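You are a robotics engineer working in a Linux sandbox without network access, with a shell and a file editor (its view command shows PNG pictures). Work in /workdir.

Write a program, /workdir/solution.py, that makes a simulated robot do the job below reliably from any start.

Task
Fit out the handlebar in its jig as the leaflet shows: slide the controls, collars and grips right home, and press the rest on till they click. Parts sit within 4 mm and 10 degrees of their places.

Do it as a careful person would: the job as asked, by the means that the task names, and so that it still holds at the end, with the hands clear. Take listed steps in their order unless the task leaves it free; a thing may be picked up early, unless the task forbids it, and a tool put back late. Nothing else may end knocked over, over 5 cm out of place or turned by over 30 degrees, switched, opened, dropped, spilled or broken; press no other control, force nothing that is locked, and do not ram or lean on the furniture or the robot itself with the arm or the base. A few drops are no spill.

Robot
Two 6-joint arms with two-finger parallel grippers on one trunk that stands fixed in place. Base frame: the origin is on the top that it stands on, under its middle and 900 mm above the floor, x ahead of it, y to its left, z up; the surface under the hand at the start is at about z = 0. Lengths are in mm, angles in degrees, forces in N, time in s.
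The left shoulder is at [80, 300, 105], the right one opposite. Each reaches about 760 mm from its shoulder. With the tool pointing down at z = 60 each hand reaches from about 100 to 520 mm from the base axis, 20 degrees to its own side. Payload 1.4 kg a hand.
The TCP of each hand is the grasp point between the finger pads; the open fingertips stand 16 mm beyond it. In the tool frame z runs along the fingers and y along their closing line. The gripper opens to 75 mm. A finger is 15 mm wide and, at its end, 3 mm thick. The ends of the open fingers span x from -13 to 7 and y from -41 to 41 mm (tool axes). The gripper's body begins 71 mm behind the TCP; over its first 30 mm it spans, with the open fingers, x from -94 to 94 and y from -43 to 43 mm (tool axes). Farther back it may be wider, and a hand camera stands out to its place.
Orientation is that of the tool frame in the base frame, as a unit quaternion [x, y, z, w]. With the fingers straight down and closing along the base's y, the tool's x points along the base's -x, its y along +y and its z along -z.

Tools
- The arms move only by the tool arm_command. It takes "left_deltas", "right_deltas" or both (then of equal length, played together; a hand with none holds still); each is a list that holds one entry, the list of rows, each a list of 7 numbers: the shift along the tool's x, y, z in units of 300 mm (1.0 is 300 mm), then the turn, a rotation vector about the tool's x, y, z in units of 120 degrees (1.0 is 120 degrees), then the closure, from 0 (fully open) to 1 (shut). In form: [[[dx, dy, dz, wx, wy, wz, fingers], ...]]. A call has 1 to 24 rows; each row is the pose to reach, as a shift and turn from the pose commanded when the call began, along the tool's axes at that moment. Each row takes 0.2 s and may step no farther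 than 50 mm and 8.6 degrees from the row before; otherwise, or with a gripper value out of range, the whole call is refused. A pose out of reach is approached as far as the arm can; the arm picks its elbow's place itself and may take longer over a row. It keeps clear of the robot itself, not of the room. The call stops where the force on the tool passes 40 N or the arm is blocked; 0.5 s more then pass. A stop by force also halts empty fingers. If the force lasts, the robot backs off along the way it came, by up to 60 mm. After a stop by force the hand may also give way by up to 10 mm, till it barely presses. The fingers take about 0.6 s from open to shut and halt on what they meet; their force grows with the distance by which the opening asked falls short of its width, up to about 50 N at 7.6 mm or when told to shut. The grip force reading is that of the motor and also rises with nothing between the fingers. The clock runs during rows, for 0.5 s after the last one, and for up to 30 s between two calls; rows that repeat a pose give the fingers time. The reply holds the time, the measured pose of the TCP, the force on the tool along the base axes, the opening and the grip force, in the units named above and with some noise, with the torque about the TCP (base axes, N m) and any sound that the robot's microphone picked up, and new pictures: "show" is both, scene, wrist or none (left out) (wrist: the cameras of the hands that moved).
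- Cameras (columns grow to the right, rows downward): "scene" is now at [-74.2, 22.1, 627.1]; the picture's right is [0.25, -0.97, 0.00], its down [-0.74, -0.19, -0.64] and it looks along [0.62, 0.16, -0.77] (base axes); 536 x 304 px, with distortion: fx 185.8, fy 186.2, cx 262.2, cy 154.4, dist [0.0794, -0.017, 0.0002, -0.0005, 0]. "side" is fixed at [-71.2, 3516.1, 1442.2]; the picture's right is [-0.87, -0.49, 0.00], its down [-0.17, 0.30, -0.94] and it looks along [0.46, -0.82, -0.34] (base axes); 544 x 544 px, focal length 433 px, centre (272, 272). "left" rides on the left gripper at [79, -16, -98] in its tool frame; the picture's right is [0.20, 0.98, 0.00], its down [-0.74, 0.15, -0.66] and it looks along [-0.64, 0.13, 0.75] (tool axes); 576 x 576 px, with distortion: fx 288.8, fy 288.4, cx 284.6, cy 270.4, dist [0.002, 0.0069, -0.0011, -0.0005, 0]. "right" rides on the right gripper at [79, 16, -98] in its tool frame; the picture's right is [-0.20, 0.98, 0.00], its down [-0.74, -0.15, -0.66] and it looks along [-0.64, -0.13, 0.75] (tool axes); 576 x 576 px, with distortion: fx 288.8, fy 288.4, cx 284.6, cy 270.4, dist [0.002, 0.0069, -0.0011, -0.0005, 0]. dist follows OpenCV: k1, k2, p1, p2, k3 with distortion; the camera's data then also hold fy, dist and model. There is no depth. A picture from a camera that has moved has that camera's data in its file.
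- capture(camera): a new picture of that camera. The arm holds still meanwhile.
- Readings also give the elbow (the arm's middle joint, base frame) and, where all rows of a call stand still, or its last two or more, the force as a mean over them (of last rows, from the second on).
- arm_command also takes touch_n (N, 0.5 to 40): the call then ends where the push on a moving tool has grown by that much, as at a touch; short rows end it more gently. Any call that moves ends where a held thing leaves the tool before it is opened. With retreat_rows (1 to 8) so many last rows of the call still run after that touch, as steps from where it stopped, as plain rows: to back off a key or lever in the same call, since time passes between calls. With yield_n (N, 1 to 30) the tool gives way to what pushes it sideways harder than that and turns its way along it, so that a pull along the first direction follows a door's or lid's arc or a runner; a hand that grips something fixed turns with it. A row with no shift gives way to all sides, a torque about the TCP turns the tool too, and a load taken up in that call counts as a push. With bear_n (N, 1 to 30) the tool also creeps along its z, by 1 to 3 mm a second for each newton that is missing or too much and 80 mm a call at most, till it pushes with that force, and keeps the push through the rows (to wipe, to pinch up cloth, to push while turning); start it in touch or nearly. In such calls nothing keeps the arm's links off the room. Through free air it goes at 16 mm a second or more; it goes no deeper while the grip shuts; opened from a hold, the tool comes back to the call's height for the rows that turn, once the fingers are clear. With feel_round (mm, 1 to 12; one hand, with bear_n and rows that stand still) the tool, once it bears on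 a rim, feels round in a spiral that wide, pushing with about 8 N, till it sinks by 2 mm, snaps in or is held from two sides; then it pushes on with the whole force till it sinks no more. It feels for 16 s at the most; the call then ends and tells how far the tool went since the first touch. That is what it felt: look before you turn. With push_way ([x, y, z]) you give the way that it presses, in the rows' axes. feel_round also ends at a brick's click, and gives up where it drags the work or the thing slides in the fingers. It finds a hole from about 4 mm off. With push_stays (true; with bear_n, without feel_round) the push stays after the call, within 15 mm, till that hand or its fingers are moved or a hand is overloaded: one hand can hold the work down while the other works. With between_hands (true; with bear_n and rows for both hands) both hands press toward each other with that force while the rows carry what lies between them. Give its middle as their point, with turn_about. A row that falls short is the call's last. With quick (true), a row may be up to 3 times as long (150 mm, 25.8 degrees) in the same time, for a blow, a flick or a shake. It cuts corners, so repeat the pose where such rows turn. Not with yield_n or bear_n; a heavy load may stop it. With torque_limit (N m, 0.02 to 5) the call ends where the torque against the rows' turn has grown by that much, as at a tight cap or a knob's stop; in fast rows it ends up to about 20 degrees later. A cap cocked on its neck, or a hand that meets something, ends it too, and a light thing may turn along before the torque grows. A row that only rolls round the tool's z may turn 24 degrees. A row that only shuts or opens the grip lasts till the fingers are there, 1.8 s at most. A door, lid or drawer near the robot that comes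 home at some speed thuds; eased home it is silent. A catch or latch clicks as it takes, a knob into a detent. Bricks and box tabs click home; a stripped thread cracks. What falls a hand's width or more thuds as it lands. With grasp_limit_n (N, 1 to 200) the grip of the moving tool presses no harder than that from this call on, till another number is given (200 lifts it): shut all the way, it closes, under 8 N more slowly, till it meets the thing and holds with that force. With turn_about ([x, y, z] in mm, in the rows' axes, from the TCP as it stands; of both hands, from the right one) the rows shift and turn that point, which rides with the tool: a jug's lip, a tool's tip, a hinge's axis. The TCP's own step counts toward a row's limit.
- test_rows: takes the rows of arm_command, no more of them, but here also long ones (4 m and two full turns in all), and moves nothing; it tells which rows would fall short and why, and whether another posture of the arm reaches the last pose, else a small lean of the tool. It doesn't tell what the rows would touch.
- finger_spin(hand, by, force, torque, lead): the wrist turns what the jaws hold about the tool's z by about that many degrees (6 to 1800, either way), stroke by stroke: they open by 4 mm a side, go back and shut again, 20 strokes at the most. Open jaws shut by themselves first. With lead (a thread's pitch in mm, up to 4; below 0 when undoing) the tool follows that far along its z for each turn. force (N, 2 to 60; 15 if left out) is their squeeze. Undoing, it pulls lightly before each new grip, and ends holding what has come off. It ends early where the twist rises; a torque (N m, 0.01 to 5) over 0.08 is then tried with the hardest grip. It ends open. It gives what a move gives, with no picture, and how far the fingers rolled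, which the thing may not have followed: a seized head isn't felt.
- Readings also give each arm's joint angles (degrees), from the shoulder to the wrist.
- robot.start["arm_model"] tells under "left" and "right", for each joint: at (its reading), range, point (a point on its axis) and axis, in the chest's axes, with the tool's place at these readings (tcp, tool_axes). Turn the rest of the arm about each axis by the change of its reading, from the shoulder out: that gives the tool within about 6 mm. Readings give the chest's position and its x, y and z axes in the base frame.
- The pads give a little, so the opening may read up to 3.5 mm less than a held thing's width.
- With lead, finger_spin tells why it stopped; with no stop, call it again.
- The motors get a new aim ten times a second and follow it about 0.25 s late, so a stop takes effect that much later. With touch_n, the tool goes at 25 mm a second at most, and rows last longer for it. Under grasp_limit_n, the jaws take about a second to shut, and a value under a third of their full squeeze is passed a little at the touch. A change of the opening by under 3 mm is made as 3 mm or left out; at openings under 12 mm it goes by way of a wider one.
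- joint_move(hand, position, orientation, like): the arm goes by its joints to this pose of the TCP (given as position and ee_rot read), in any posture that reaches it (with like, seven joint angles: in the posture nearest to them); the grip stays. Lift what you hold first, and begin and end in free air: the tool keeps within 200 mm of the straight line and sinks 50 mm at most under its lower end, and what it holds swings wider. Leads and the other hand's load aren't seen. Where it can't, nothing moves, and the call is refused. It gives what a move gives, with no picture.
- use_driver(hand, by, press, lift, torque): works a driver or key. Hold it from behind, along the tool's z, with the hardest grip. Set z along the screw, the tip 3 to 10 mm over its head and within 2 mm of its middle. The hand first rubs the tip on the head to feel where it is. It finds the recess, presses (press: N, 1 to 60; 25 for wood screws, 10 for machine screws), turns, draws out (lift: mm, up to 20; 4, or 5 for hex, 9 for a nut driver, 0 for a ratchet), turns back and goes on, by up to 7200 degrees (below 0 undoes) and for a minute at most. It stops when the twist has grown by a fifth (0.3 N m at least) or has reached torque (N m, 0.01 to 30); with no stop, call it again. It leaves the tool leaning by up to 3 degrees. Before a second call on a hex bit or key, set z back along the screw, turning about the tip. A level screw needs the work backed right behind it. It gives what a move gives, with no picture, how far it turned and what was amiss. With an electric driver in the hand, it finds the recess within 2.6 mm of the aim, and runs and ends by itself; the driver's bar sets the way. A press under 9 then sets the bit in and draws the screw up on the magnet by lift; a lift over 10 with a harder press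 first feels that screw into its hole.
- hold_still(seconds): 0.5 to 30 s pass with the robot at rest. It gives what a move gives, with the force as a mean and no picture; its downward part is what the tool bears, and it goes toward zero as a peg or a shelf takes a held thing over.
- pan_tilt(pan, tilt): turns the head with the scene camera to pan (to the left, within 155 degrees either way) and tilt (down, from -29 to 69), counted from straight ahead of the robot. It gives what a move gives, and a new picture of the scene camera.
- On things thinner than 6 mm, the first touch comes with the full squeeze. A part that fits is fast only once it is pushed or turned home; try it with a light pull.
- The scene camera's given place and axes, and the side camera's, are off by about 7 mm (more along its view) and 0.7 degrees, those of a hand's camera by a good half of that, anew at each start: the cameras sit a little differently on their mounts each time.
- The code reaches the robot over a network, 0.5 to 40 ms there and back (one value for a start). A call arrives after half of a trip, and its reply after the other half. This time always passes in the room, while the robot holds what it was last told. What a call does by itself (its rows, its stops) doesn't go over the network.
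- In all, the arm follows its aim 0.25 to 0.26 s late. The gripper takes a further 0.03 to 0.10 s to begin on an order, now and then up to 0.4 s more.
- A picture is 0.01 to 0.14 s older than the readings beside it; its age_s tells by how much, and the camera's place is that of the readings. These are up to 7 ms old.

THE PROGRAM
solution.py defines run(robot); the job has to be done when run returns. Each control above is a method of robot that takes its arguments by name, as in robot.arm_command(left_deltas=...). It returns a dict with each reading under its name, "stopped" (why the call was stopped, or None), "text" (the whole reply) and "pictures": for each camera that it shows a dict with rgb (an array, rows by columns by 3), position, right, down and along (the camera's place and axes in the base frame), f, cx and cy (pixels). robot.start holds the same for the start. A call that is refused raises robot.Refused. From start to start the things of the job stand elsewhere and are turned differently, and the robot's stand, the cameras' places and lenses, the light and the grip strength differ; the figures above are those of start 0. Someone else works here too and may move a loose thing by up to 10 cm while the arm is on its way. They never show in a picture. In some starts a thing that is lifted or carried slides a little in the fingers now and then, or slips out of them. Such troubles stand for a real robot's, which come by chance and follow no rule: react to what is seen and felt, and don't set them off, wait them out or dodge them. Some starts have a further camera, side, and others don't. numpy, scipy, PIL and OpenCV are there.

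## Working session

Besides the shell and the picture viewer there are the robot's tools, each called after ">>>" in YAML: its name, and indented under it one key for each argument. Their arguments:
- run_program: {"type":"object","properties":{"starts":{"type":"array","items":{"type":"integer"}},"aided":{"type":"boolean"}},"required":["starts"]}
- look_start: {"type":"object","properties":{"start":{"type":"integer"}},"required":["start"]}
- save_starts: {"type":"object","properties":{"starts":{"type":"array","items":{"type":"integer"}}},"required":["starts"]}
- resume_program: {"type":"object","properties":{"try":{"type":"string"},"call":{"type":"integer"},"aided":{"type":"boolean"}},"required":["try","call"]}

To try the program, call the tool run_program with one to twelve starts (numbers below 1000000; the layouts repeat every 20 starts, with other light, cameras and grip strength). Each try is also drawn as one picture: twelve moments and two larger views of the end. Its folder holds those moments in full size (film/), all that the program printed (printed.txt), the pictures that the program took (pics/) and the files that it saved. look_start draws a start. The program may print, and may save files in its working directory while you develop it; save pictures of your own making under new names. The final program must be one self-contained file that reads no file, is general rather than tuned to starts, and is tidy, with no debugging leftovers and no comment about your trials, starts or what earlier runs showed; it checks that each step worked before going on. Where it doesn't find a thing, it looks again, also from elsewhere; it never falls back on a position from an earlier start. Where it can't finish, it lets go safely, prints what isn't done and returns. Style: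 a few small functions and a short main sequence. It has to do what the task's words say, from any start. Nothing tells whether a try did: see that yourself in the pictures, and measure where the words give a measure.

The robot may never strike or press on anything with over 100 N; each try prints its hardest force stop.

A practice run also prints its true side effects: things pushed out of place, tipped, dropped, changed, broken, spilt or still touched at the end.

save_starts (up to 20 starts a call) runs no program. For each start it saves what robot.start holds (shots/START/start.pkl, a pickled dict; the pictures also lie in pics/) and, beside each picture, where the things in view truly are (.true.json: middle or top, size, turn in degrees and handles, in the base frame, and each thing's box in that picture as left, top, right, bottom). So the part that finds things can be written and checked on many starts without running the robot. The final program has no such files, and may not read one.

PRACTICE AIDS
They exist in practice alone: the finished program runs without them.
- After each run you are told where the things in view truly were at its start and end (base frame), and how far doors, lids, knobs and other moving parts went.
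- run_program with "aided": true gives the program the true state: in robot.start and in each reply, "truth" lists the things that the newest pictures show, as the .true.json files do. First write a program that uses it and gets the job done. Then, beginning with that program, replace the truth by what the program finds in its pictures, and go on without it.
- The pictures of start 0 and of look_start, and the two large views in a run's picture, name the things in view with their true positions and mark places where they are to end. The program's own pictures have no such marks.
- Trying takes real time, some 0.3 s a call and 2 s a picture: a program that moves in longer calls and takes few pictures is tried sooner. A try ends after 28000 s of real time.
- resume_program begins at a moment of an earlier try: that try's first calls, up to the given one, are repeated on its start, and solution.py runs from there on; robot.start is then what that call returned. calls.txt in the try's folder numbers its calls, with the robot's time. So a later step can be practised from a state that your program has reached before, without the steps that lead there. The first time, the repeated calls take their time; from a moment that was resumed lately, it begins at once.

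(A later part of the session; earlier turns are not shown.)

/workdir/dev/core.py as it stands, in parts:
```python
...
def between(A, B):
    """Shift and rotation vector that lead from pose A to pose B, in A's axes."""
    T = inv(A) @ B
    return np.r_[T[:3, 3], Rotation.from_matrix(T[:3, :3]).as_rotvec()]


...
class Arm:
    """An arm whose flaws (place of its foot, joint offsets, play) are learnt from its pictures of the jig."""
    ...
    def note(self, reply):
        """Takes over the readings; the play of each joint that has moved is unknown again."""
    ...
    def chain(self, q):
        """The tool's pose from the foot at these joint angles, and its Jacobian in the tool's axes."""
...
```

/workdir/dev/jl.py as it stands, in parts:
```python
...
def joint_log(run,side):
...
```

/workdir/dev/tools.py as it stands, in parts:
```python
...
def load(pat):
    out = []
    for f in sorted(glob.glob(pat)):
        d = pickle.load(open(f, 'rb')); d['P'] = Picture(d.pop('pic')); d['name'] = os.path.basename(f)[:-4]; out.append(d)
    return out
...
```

>>> run_program:
  starts: [0,2]

```text
start 0: the program ran to its end; ended at 290 s after 74 calls; force stops 0; side effects: none; picture: runs/009_start0/film.png
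truly, at the start (base frame, mm): brass bell middle [374.0, 212.0, 42.0], turned -90.0 degrees; hand brake lever middle [309.0, 340.0, 33.0], turned -90.0 degrees; light switch middle [381.0, 102.0, 35.0], turned -90.0 degrees; thumb throttle middle [310.0, -200.0, 33.0], turned -90.0 degrees; grip collar middle [240.0, 308.0, 28.0], turned 162.0 degrees; ribbed grip middle [382.0, 358.0, 28.0], turned 180.0 degrees; grip collar middle [240.0, -204.0, 28.0], turned -5.0 degrees; ribbed grip middle [382.0, -254.0, 28.0], turned -180.0 degrees; bar end cap middle [240.0, 356.0, 28.0], turned 174.0 degrees; bar end cap middle [240.0, -252.0, 28.0], turned 174.0 degrees; speed display middle [378.0, 158.0, 19.0], turned -90.0 degrees; display cover middle [308.0, -276.0, 21.0], turned -90.0 degrees; power key middle [360.0, -174.0, 20.0], turned -90.0 degrees; front lamp middle [379.0, 267.0, 32.0], turned -90.0 degrees; turn signal middle [336.0, -142.0, 24.0], turned -90.0 degrees; turn signal middle [388.0, -142.0, 24.0], turned -90.0 degrees
truly, at the end (base frame, mm): brass bell middle [374.0, 212.0, 42.0], turned -90.0 degrees; hand brake lever middle [309.0, 340.0, 33.0], turned -90.0 degrees; light switch middle [381.0, 102.0, 35.0], turned -90.0 degrees; thumb throttle middle [310.0, -200.0, 33.0], turned -90.0 degrees; grip collar middle [240.0, 308.0, 28.0], turned 162.0 degrees; ribbed grip middle [382.0, 358.0, 28.0], turned 180.0 degrees; grip collar middle [240.0, -204.0, 28.0], turned -5.0 degrees; ribbed grip middle [382.0, -254.0, 28.0], turned -180.0 degrees; bar end cap middle [240.0, 356.0, 28.0], turned 174.0 degrees; bar end cap middle [240.0, -252.0, 28.0], turned 174.0 degrees; speed display middle [378.0, 158.0, 19.0], turned -90.0 degrees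; display cover middle [308.0, -276.0, 21.0], turned -90.0 degrees; power key middle [360.0, -174.0, 20.0], turned -90.0 degrees; front lamp middle [379.0, 267.0, 32.0], turned -90.0 degrees; turn signal middle [336.0, -142.0, 24.0], turned -90.0 degrees; turn signal middle [388.0, -142.0, 24.0], turned -90.0 degrees
[0.7, 4.2, 0.0, 100.4, 76.0, 89.3, 1.0] [305.4, 294.0, 124.9] [-0.6, 0.4, 0.7]
4.727304979119746
- arm.tool(t)[:3, 3], arm.force, r[side + '_moment']]); out.append((side, name, t, q, arm.q))
  File "solution.py", line 698, in play
    r = arm.robot.arm_command(**{arm.side + '_deltas': [rows]}, **o); arm.note(r); arm.aim = np.array(aims[-1]); return r
  File "solution.py", line 646, in call
    r = getattr(s.robot, name)(**kw); LAST['r'] = r
           ~~~~~~~~~~~~^^
Refused: row 4 steps farther than a row can; nothing moved

start 2: the program ran to its end; ended at 290 s after 74 calls; force stops 0; side effects: none; picture: runs/009_start2/film.png
truly, at the start (base frame, mm): brass bell middle [374.0, 212.0, 42.0], turned -90.0 degrees; hand brake lever middle [309.0, 340.0, 33.0], turned -90.0 degrees; light switch middle [381.0, 102.0, 35.0], turned -90.0 degrees; thumb throttle middle [310.0, -200.0, 33.0], turned -90.0 degrees; grip collar middle [240.0, 308.0, 28.0], turned 162.0 degrees; ribbed grip middle [382.0, 358.0, 28.0], turned 180.0 degrees; grip collar middle [240.0, -204.0, 28.0], turned -5.0 degrees; ribbed grip middle [382.0, -254.0, 28.0], turned -180.0 degrees; bar end cap middle [240.0, 356.0, 28.0], turned 174.0 degrees; bar end cap middle [240.0, -252.0, 28.0], turned 174.0 degrees; speed display middle [378.0, 158.0, 19.0], turned -90.0 degrees; display cover middle [308.0, -276.0, 21.0], turned -90.0 degrees; power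 key middle [360.0, -174.0, 20.0], turned -90.0 degrees; front lamp middle [379.0, 267.0, 32.0], turned -90.0 degrees; turn signal middle [336.0, -142.0, 24.0], turned -90.0 degrees; turn signal middle [388.0, -142.0, 24.0], turned -90.0 degrees
truly, at the end (base frame, mm): brass bell middle [374.0, 212.0, 42.0], turned -90.0 degrees; hand brake lever middle [309.0, 340.0, 33.0], turned -90.0 degrees; light switch middle [381.0, 102.0, 35.0], turned -90.0 degrees; thumb throttle middle [310.0, -200.0, 33.0], turned -90.0 degrees; grip collar middle [240.0, 308.0, 28.0], turned 162.0 degrees; ribbed grip middle [382.0, 358.0, 28.0], turned 180.0 degrees; grip collar middle [240.0, -204.0, 28.0], turned -5.0 degrees; ribbed grip middle [382.0, -254.0, 28.0], turned -180.0 degrees; bar end cap middle [240.0, 356.0, 28.0], turned 174.0 degrees; bar end cap middle [240.0, -252.0, 28.0], turned 174.0 degrees; speed display middle [378.0, 158.0, 19.0], turned -90.0 degrees; display cover middle [308.0, -276.0, 21.0], turned -90.0 degrees; power key middle [360.0, -174.0, 20.0], turned -90.0 degrees; front lamp middle [379.0, 267.0, 32.0], turned -90.0 degrees; turn signal middle [336.0, -142.0, 24.0], turned -90.0 degrees; turn signal middle [388.0, -142.0, 24.0], turned -90.0 degrees
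[0.7, 4.4, 0.0, 97.4, 78.7, 89.1, 1.1] [306.7, 293.5, 137.0] [0.3, -0.2, -0.8]
4.73427121752304
- arm.tool(t)[:3, 3], arm.force, r[side + '_moment']]); out.append((side, name, t, q, arm.q))
  File "solution.py", line 698, in play
    r = arm.robot.arm_command(**{arm.side + '_deltas': [rows]}, **o); arm.note(r); arm.aim = np.array(aims[-1]); return r
  File "solution.py", line 646, in call
    r = getattr(s.robot, name)(**kw); LAST['r'] = r
           ~~~~~~~~~~~~^^
Refused: row 4 steps farther than a row can; nothing moved
```

```bash
cd /workdir; grep -v mount runs/009_start0/log.txt | head -14 | cut -c1-200; grep -v mount runs/009_start2/log.txt | head -14 | cut -c1-200; head -5 runs/009_start0/calls.txt | cut -c1-200
```

```text
[13] left A mean [ 0.04  0.2  -0.12  0.01  0.25  0.19  0.22  0.71 -0.15  0.4  -0.1   0.23  0.    0.01  0.01] 
        std [0.19 0.15 0.19 0.1  0.14 0.22 0.63 0.73 0.61 0.75 0.65 0.59 0.03 0.02 0.02]
[25] left A2 mean [ 0.11  0.06  0.07 -0.08  0.17  0.15 -0.12  0.12 -0.55  0.11  0.2   0.08  0.    0.    0.  ] 
        std [0.16 0.13 0.21 0.08 0.04 0.13 0.87 0.63 0.78 0.89 0.54 0.83 0.02 0.03 0.02]
[37] left B mean [ 0.07  0.06  0.15 -0.06  0.16  0.16 -0.51  0.15 -0.86 -0.11 -0.07 -0.35  0.    0.01  0.  ] 
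        std [0.13 0.1  0.16 0.14 0.05 0.16 0.66 0.45 0.5  0.67 0.85 0.72 0.02 0.02 0.02]
[49] left B2 mean [ 0.    0.11  0.07 -0.03  0.14 -0.07 -0.16  0.38 -0.66 -0.01  0.19 -0.12  0.01 -0.   -0.01] 
        std [0.14 0.15 0.17 0.16 0.06 0.18 0.76 0.53 0.64 0.71 0.81 0.61 0.02 0.02 0.02]
[61] left B3 mean [ 0.11  0.1   0.   -0.    0.16  0.07 -0.07  0.09 -0.36 -0.24 -0.11 -0.55 -0.   -0.   -0.01] 
        std [0.1  0.17 0.14 0.12 0.09 0.16 0.56 0.4  0.59 0.73 0.57 0.68 0.03 0.02 0.02]
[73] left C mean [-0.14  0.2  -0.07  0.02  0.05  0.01  0.14  0.67 -0.29 -0.02  0.23 -0.01 -0.    0.   -0.  ] 
        std [0.28 0.19 0.17 0.18 0.11 0.24 0.51 1.1  0.31 0.56 0.52 0.6  0.01 0.02 0.02]
[74] Traceback (most recent call last):
  File "solution.py", line 691, in run
[13] left A mean [ 0.01  0.23 -0.07  0.01  0.32  0.06  0.06  0.97 -0.49  0.33  0.04  0.35  0.02 -0.    0.  ] 
        std [0.13 0.11 0.19 0.17 0.22 0.15 0.85 0.86 0.81 0.71 0.67 0.43 0.02 0.01 0.03]
[25] left A2 mean [-0.01  0.14  0.02 -0.04  0.28 -0.   -0.07  0.88 -0.57  0.25 -0.18  0.18  0.01  0.01  0.02] 
        std [0.12 0.09 0.08 0.08 0.11 0.06 0.3  0.62 0.24 0.49 0.74 0.57 0.01 0.02 0.02]
[37] left B mean [-0.01  0.14  0.08 -0.04  0.16 -0.02 -0.22  0.44 -0.83  0.23  0.27 -0.2   0.    0.01 -0.01] 
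        std [0.09 0.06 0.08 0.07 0.05 0.08 0.34 0.25 0.31 0.54 0.44 0.73 0.02 0.02 0.02]
[49] left B2 mean [-0.03  0.21  0.02  0.02  0.21 -0.06 -0.18  0.67 -0.76 -0.02 -0.1   0.08  0.    0.01  0.01] 
        std [0.15 0.08 0.1  0.08 0.06 0.11 0.46 0.49 0.42 0.67 0.68 0.57 0.02 0.02 0.04]
[61] left B3 mean [-0.02  0.14  0.05  0.01  0.15 -0.05 -0.28  0.46 -0.68 -0.44  0.23 -0.47  0.01 -0.   -0.  ] 
        std [0.11 0.08 0.09 0.11 0.07 0.13 0.41 0.42 0.42 0.7  0.82 0.48 0.02 0.02 0.02]
[73] left C mean [-0.09  0.16  0.06  0.01  0.1  -0.06 -0.3   0.54 -0.76 -0.02  0.04 -0.    0.   -0.    0.  ] 
        std [0.11 0.1  0.12 0.07 0.14 0.19 0.39 0.57 0.33 0.69 0.49 0.59 0.02 0.02 0.03]
[74] Traceback (most recent call last):
  File "solution.py", line 691, in run
1 5.0 s arm_command
2 8.3 s arm_command
3 11.7 s arm_command
4 15.0 s arm_command
5 18.3 s arm_command
```

```bash
cd /workdir
cat > dev/t11.py <<'EOF'
import sys; sys.argv=['x']; exec(open('/workdir/dev/jl.py').read().split("if __name__")[0])
np.set_printoptions(precision=2,formatter=None)
for run,side in [('008_start0','left'),('008_start0','right'),('008_start2','left'),('008_start2','right')]:
    L=joint_log(run,side); X=[];Y=[]
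    def tau(l):
        T,J=l['J']; R=T[:3,:3]; return J.T@np.r_[R.T@l['f']/1000,R.T@l['m']]
    for a,b in zip(L,L[1:]):
        if b['aims'] and not b['bad'] and abs(b['q']-a['q']).max()<6:
            X.append(np.radians((b['aim']-b['q'])-(a['aim']-a['q']))); Y.append(tau(b)-tau(a))
    X,Y=np.array(X),np.array(Y); k=(X*Y).sum(0)/(X*X).sum(0); print(run,side,len(X),k,'res',(Y-X*k).std(0),'xmax',np.degrees(abs(X).max(0)))
import pickle
st=pickle.load(open('/workdir/shots/0/start.pkl','rb')); print(st['arm_model']['left'])
rec=pickle.load(open('/workdir/runs/008_start0/rec.pkl','rb'))['rec']
class R: start=st
for side in ('left','right'):
    a=Arm(R,side); E=[]
    for n,k,r in rec:
        a.note(r); E.append(between(a.foot@a.chain(a.q)[0],a.read))
    E=np.array(E); E[:,3:]*=57.3; print(side,E.mean(0),E.std(0),abs(E).max(0))
print(rec[50][2]['text'])
EOF
python dev/t11.py
```

```text
008_start0 left 228 [-14.12  -8.5  -31.72  -3.94  -6.11  -4.23] res [0.23 0.3  0.42 0.39 0.19 0.08] xmax [1.63 2.4  2.65 3.47 6.84 3.8 ]
008_start0 right 180 [-42.29  -6.25 -41.19  -4.06  -2.98  -3.19] res [0.29 0.45 0.41 0.44 0.19 0.08] xmax [0.89 2.45 2.52 4.58 5.88 3.6 ]
008_start2 left 176 [-12.65  -4.07 -39.54   4.98  -3.8   -3.16] res [0.22 0.32 0.38 0.41 0.19 0.07] xmax [1.52 2.51 2.67 2.44 4.57 2.67]
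008_start2 right 136 [-25.81 -26.11 -46.93   0.73   0.35  -3.96] res [0.35 0.75 0.7  0.49 0.2  0.08] xmax [2.8  4.5  2.43 5.73 5.94 3.4 ]
{'at': [0.72, 4.2, 0.01, 100.38, 75.95, 89.32, 1.04], 'range': [[-148.0, 173.0], [-88.0, 118.0], [0.0, 0.0], [2.0, 175.0], [-88.0, 88.0], [2.0, 178.0], [-118.0, 118.0]], 'point': [[60.0, 300.0, -40.9], [80.0, 299.7, 0.0], [80.0, 299.7, 0.0], [99.3, 299.5, 263.3], [351.5, 296.3, 259.7], [390.3, 295.9, 185.4], [350.5, 295.9, 150.4]], 'axis': [[0.0, 0.0, -1.0], [0.0125, 0.9999, 0.0], [0.0, 0.0, 0.0], [0.0125, 0.9999, 0.0], [0.0125, 0.9999, 0.0], [0.9999, -0.0125, -0.0092], [0.0093, 0.0117, 0.9999]], 'slides': [False, False, False, False, False, False, False], 'tcp': [305.3, 294.2, 19.9], 'tool_axes': [[-0.9999, -0.0056, 0.0094], [-0.0058, 0.9999, -0.0117], [-0.0093, -0.0117, -0.9999]]}
left [-0.03  0.1  -0.03  0.01 -0.    0.  ] [0.21 0.21 0.21 0.06 0.06 0.06] [0.66 0.68 0.63 0.2  0.17 0.2 ]
right [-0.1  -0.18 -0.08 -0.01 -0.01  0.  ] [0.22 0.21 0.18 0.06 0.06 0.06] [0.75 0.83 0.65 0.16 0.18 0.19]
time: 75.5
left_position: [231.0, 335.1, 185.3]
left_ee_rot: [0.133, 0.974, -0.02, 0.183]
left_force: [-1.1, -0.2, -1.2]
left_mean force: [-0.68, -0.1, -0.72]
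left_moment: [-0.03, 0.05, -0.01]
left_opening: 75.1
left_gripper_force: 0.1
left_joint angles: [-14.2, -27.8, 0.0, 111.2, 77.8, 80.1, -28.1]
left_elbow: [-40.0, 274.9, 337.9]
right_position: [248.8, -171.3, 92.7]
right_ee_rot: [-0.686, 0.696, 0.157, 0.139]
right_force: [0.3, 0.6, 1.5]
right_mean force: [-0.09, 0.44, 1.33]
right_moment: [-0.03, 0.02, -0.02]
right_opening: 40.2
right_gripper_force: 49.6
right_joint angles: [27.5, -14.7, 0.0, 124.2, 59.9, 68.1, -59.5]
right_elbow: [18.0, -322.0, 360.1]
right joints allow a turn about the tool's z of: [200.0, -50.0]
chest position: [-0.2, 0.0, 104.9]
chest axes: [[1.0, 0.0, 0.0], [0.0, 1.0, 0.0], [0.0, 0.0, 1.0]]
head pan, tilt: [14.4, 50.1]
```

```bash
cd /workdir && cat > dev/t12.py <<'EOF'
import pickle
for run in ('008_start0','008_start2'):
    rec=pickle.load(open(f'/workdir/runs/{run}/rec.pkl','rb'))['rec']; prev={'left':0,'right':0}
    for i,(n,k,r) in enumerate(rec):
        for s in prev:
            if s+'_deltas' in k:
                c=k[s+'_deltas'][0][-1][6]
                if c==1 and prev[s]<1: print(run,i+1,s,r[s+'_opening'],r[s+'_gripper_force'])
                prev[s]=c
EOF
python dev/t12.py; grep -n "grip" runs/008_start0/log.txt | cut -c1-200 | tail -14; grep "brake" runs/008_start0/log.txt | cut -c1-200 | sed -n '1,9p;22,40p'
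```

```text
008_start0 38 right 40.2 49.7
008_start0 102 left 37.0 49.8
008_start0 165 right 51.3 49.8
008_start0 231 left 59.1 50.0
008_start0 300 left 30.5 50.2
008_start0 360 right 21.3 46.2
008_start0 377 left 21.3 46.7
008_start0 388 right 30.8 50.4
008_start0 443 left 30.5 50.4
008_start2 36 right 40.0 53.9
008_start2 100 left 36.5 54.6
008_start2 168 right 51.3 54.1
008_start2 243 left 30.6 53.8
008_start2 306 right 35.8 0.0
008_start2 322 left 20.7 53.8
008_start2 342 left 30.6 54.0
220:[351] right grip jq 0.38 q 0.93 rel [ 113.4 -165.4  -63.6   -0.5    0.    -2.5] tcp [-10.3   7.1  26.6] f [-2.8  0.4 -1.1] op 45.1 true-est [-2.4  2.4 -2.4] yaw -2.0 tilt 90
221:[353] right grip jq 0.53 q 0.90 rel [ 119.8 -164.6  -63.6   -0.4    0.    -3.1] tcp [-4.1  8.1 25.6] f [ 2.2 -0.7  1.4] op 45.1 true-est [-8.8  1.6 -1.4] yaw -2.0 tilt 90
222:[355] right grip jq 0.50 q 0.90 rel [ 118.5 -163.9  -63.6   -0.3    0.    -3.1] tcp [-0.3  5.1 14.2] f [-2.5  0.2  0.1] op 45.1 true-est [-7.5  0.9 -1.4] yaw -2.0 tilt 90
223:[357] right grip jq 0.52 q 0.88 rel [ 119.5 -164.7  -62.6   -0.3    0.1   -3.2] tcp [1.8 5.2 6. ] f [ 0.3 -0.7  0.7] op 45.1 true-est [-8.5  1.7 -2.4] yaw -2.0 tilt 90
224:[359] right grip jq 0.58 q 0.87 rel [ 119.5 -165.   -62.5   -0.4    0.    -3.3] tcp [-0.5  5.5  9. ] f [-1.9 -0.2 -0.9] op 45.1 true-est [-8.5  2.  -2.5] yaw -2.0 tilt 90
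225:[360] SETBACK the fingers missed the right grip
226:[365] left grip jq 0.68 q 0.90 rel [137.  140.6 -63.6  -0.2  -0.   -0.5] tcp [ 3.6 -1.8 40.7] f [-1.8  0.1  0.2] op 44.6 true-est [-7.   3.4 -1.4] yaw 178.0 tilt 90
227:[367] left grip jq 0.68 q 0.92 rel [136.4 142.2 -63.6  -0.1  -0.   -0.1] tcp [-1.   4.4 25.1] f [-0.2 -1.1  1.7] op 44.6 true-est [-6.4  1.8 -1.4] yaw 178.0 tilt 90
228:[369] left grip jq 0.67 q 0.90 rel [135.8 142.2 -64.2  -0.1  -0.1  -0.1] tcp [-1.6  3.6 13.7] f [-1.4 -0.7  0.8] op 44.6 true-est [-5.8  1.8 -0.8] yaw 178.0 tilt 90
229:[371] left grip jq 0.72 q 0.88 rel [135.7 141.8 -64.4  -0.1  -0.1  -0.2] tcp [0.5 5.7 9.2] f [-1.1 -0.7  1.5] op 44.6 true-est [-5.7  2.2 -0.6] yaw 178.0 tilt 90
230:[373] left grip jq 0.73 q 0.89 rel [135.7 141.1 -64.5  -0.   -0.1  -0.3] tcp [-0.4  4.3  6. ] f [-0.3 -0.2  1.3] op 44.6 true-est [-5.7  2.9 -0.5] yaw 178.0 tilt 90
231:[375] left grip jq 0.65 q 0.91 rel [135.9 140.7 -64.1   0.1  -0.1  -0.5] tcp [ 1.1  6.8 10.8] f [ 0.8 -0.6 -1.5] op 44.6 true-est [-5.9  3.3 -0.9] yaw 178.0 tilt 90
232:[377] SETBACK the fingers missed the left grip
[219] brake lever jq 0.47 q 0.57 rel [ 39.4 147.8 -54.8   0.4   0.3  -0.4] tcp [17.  -6.2 38.3] f [0.  0.3 1. ] op 69.9 true-est [0.9 1.9 1. ] yaw -91.0 tilt 7
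[221] brake lever jq 0.48 q 0.53 rel [ 39.3 148.3 -54.3   1.    0.3   0.1] tcp [14.2  2.6 23.1] f [ 0.1 -0.9  1.1] op 69.9 true-est [1.1 1.3 0.4] yaw -91.0 tilt 7
[223] brake lever jq 0.64 q 0.51 rel [ 42.4 151.2 -54.    1.4   0.8   1.6] tcp [15.6  3.7 15.5] f [ 0.6 -0.3  1.7] op 69.9 true-est [-1.4 -2.   0.2] yaw -91.0 tilt 7
[225] brake lever jq 0.70 q 0.51 rel [ 42.9 151.7 -54.1   1.6   1.7   1.4] tcp [16.1  4.7  8.7] f [ 2.8 -1.1  4. ] op 69.9 true-est [-2.  -2.5  0.4] yaw -91.0 tilt 7
[227] brake lever jq 0.58 q 0.51 rel [ 43.3 150.3 -53.5   2.    2.7   1.2] tcp [14.6  4.5  7.1] f [-0.4 -1.3 -1.4] op 69.9 true-est [-2.5 -1.  -0.2] yaw -91.0 tilt 7
[229] brake lever jq 0.73 q 0.60 rel [ 43.1 149.9 -53.7   3.    4.1   1.8] tcp [12.9  6.3  7. ] f [-1.1 -0.3 -1.8] op 69.9 true-est [-2.2 -0.6  0.1] yaw -91.0 tilt 7
[232] brake lever jq 0.66 q 0.61 rel [ 42.7 148.9 -54.5   1.6   5.3   0.7] tcp [13.8  5.8  9.3] f [-0.7  0.2 -0.1] op 59.1 true-est [-2.1  1.6  1. ] yaw -90.0 tilt 6
[234] brake lever jq 0.55 q 0.66 rel [ 31.7 149.  -21.9   1.6   8.2   2.8] tcp [13.4  4.5  9.4] f [-0.9  0.8 -2.8] op 58.6 true-est [-1.3 -0.1 -2.6] yaw -88.0 tilt 8
[238] brake lever jq 0.48 q 0.63 rel [ -2.8 150.1  -5.4  -1.7   1.9  -0.8] tcp [13.3  4.7  9.7] f [ 0.5 -0.9  0.4] op 58.6 true-est [ 1.  -0.1 -1.4] yaw -92.0 tilt 2
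[264] brake lever jq 0.67 q 0.65 rel [-0.2 11.7  3.1 -1.4  1.4 -0.5] tcp [12.6  1.7  8.7] f [-2.7  5.4  1.7] op 58.3 true-est [-6.5  3.1 -0.8] yaw -90.0 tilt 3
[266] brake lever jq 0.68 q 0.65 rel [-0.3 10.6  4.  -2.   0.6 -2.6] tcp [12.5  0.8  8.3] f [-1.1 10.7  5.4] op 58.3 true-est [-5.9  4.3  0.2] yaw -92.0 tilt 3
[268] brake lever jq 0.58 q 0.58 rel [-0.6  9.5  4.1 -1.8 -1.1 -2. ] tcp [12.4 -0.3  9.2] f [ 0.2 17.   8.8] op 58.3 true-est [-6.5  6.  -0.9] yaw -92.0 tilt 3
[270] brake lever jq 0.57 q 0.59 rel [-0.6  9.7  3.9 -2.3 -0.7 -2.2] tcp [12.3 -0.5  9. ] f [-1.1 16.6  8.7] op 58.3 true-est [-6.6  7.  -1.7] yaw -92.0 tilt 3
[272] brake lever jq 0.57 q 0.73 rel [-0.2  8.3  1.9 -6.4  9.  -3.3] tcp [11.6  1.6 14.5] f [-0.6 12.5  8.8] op 68.3 true-est [-8.1  9.6 -3.5] yaw -91.0 tilt 9
[274] brake lever jq 0.55 q 0.65 rel [-0.4  6.4  2.2 -6.1  9.8 -2.8] tcp [  6.8 -28.   45.7] f [-1.9  1.4 -1.2] op 68.3 true-est [-5.5 10.3 -3.8] yaw -92.0 tilt 9
```

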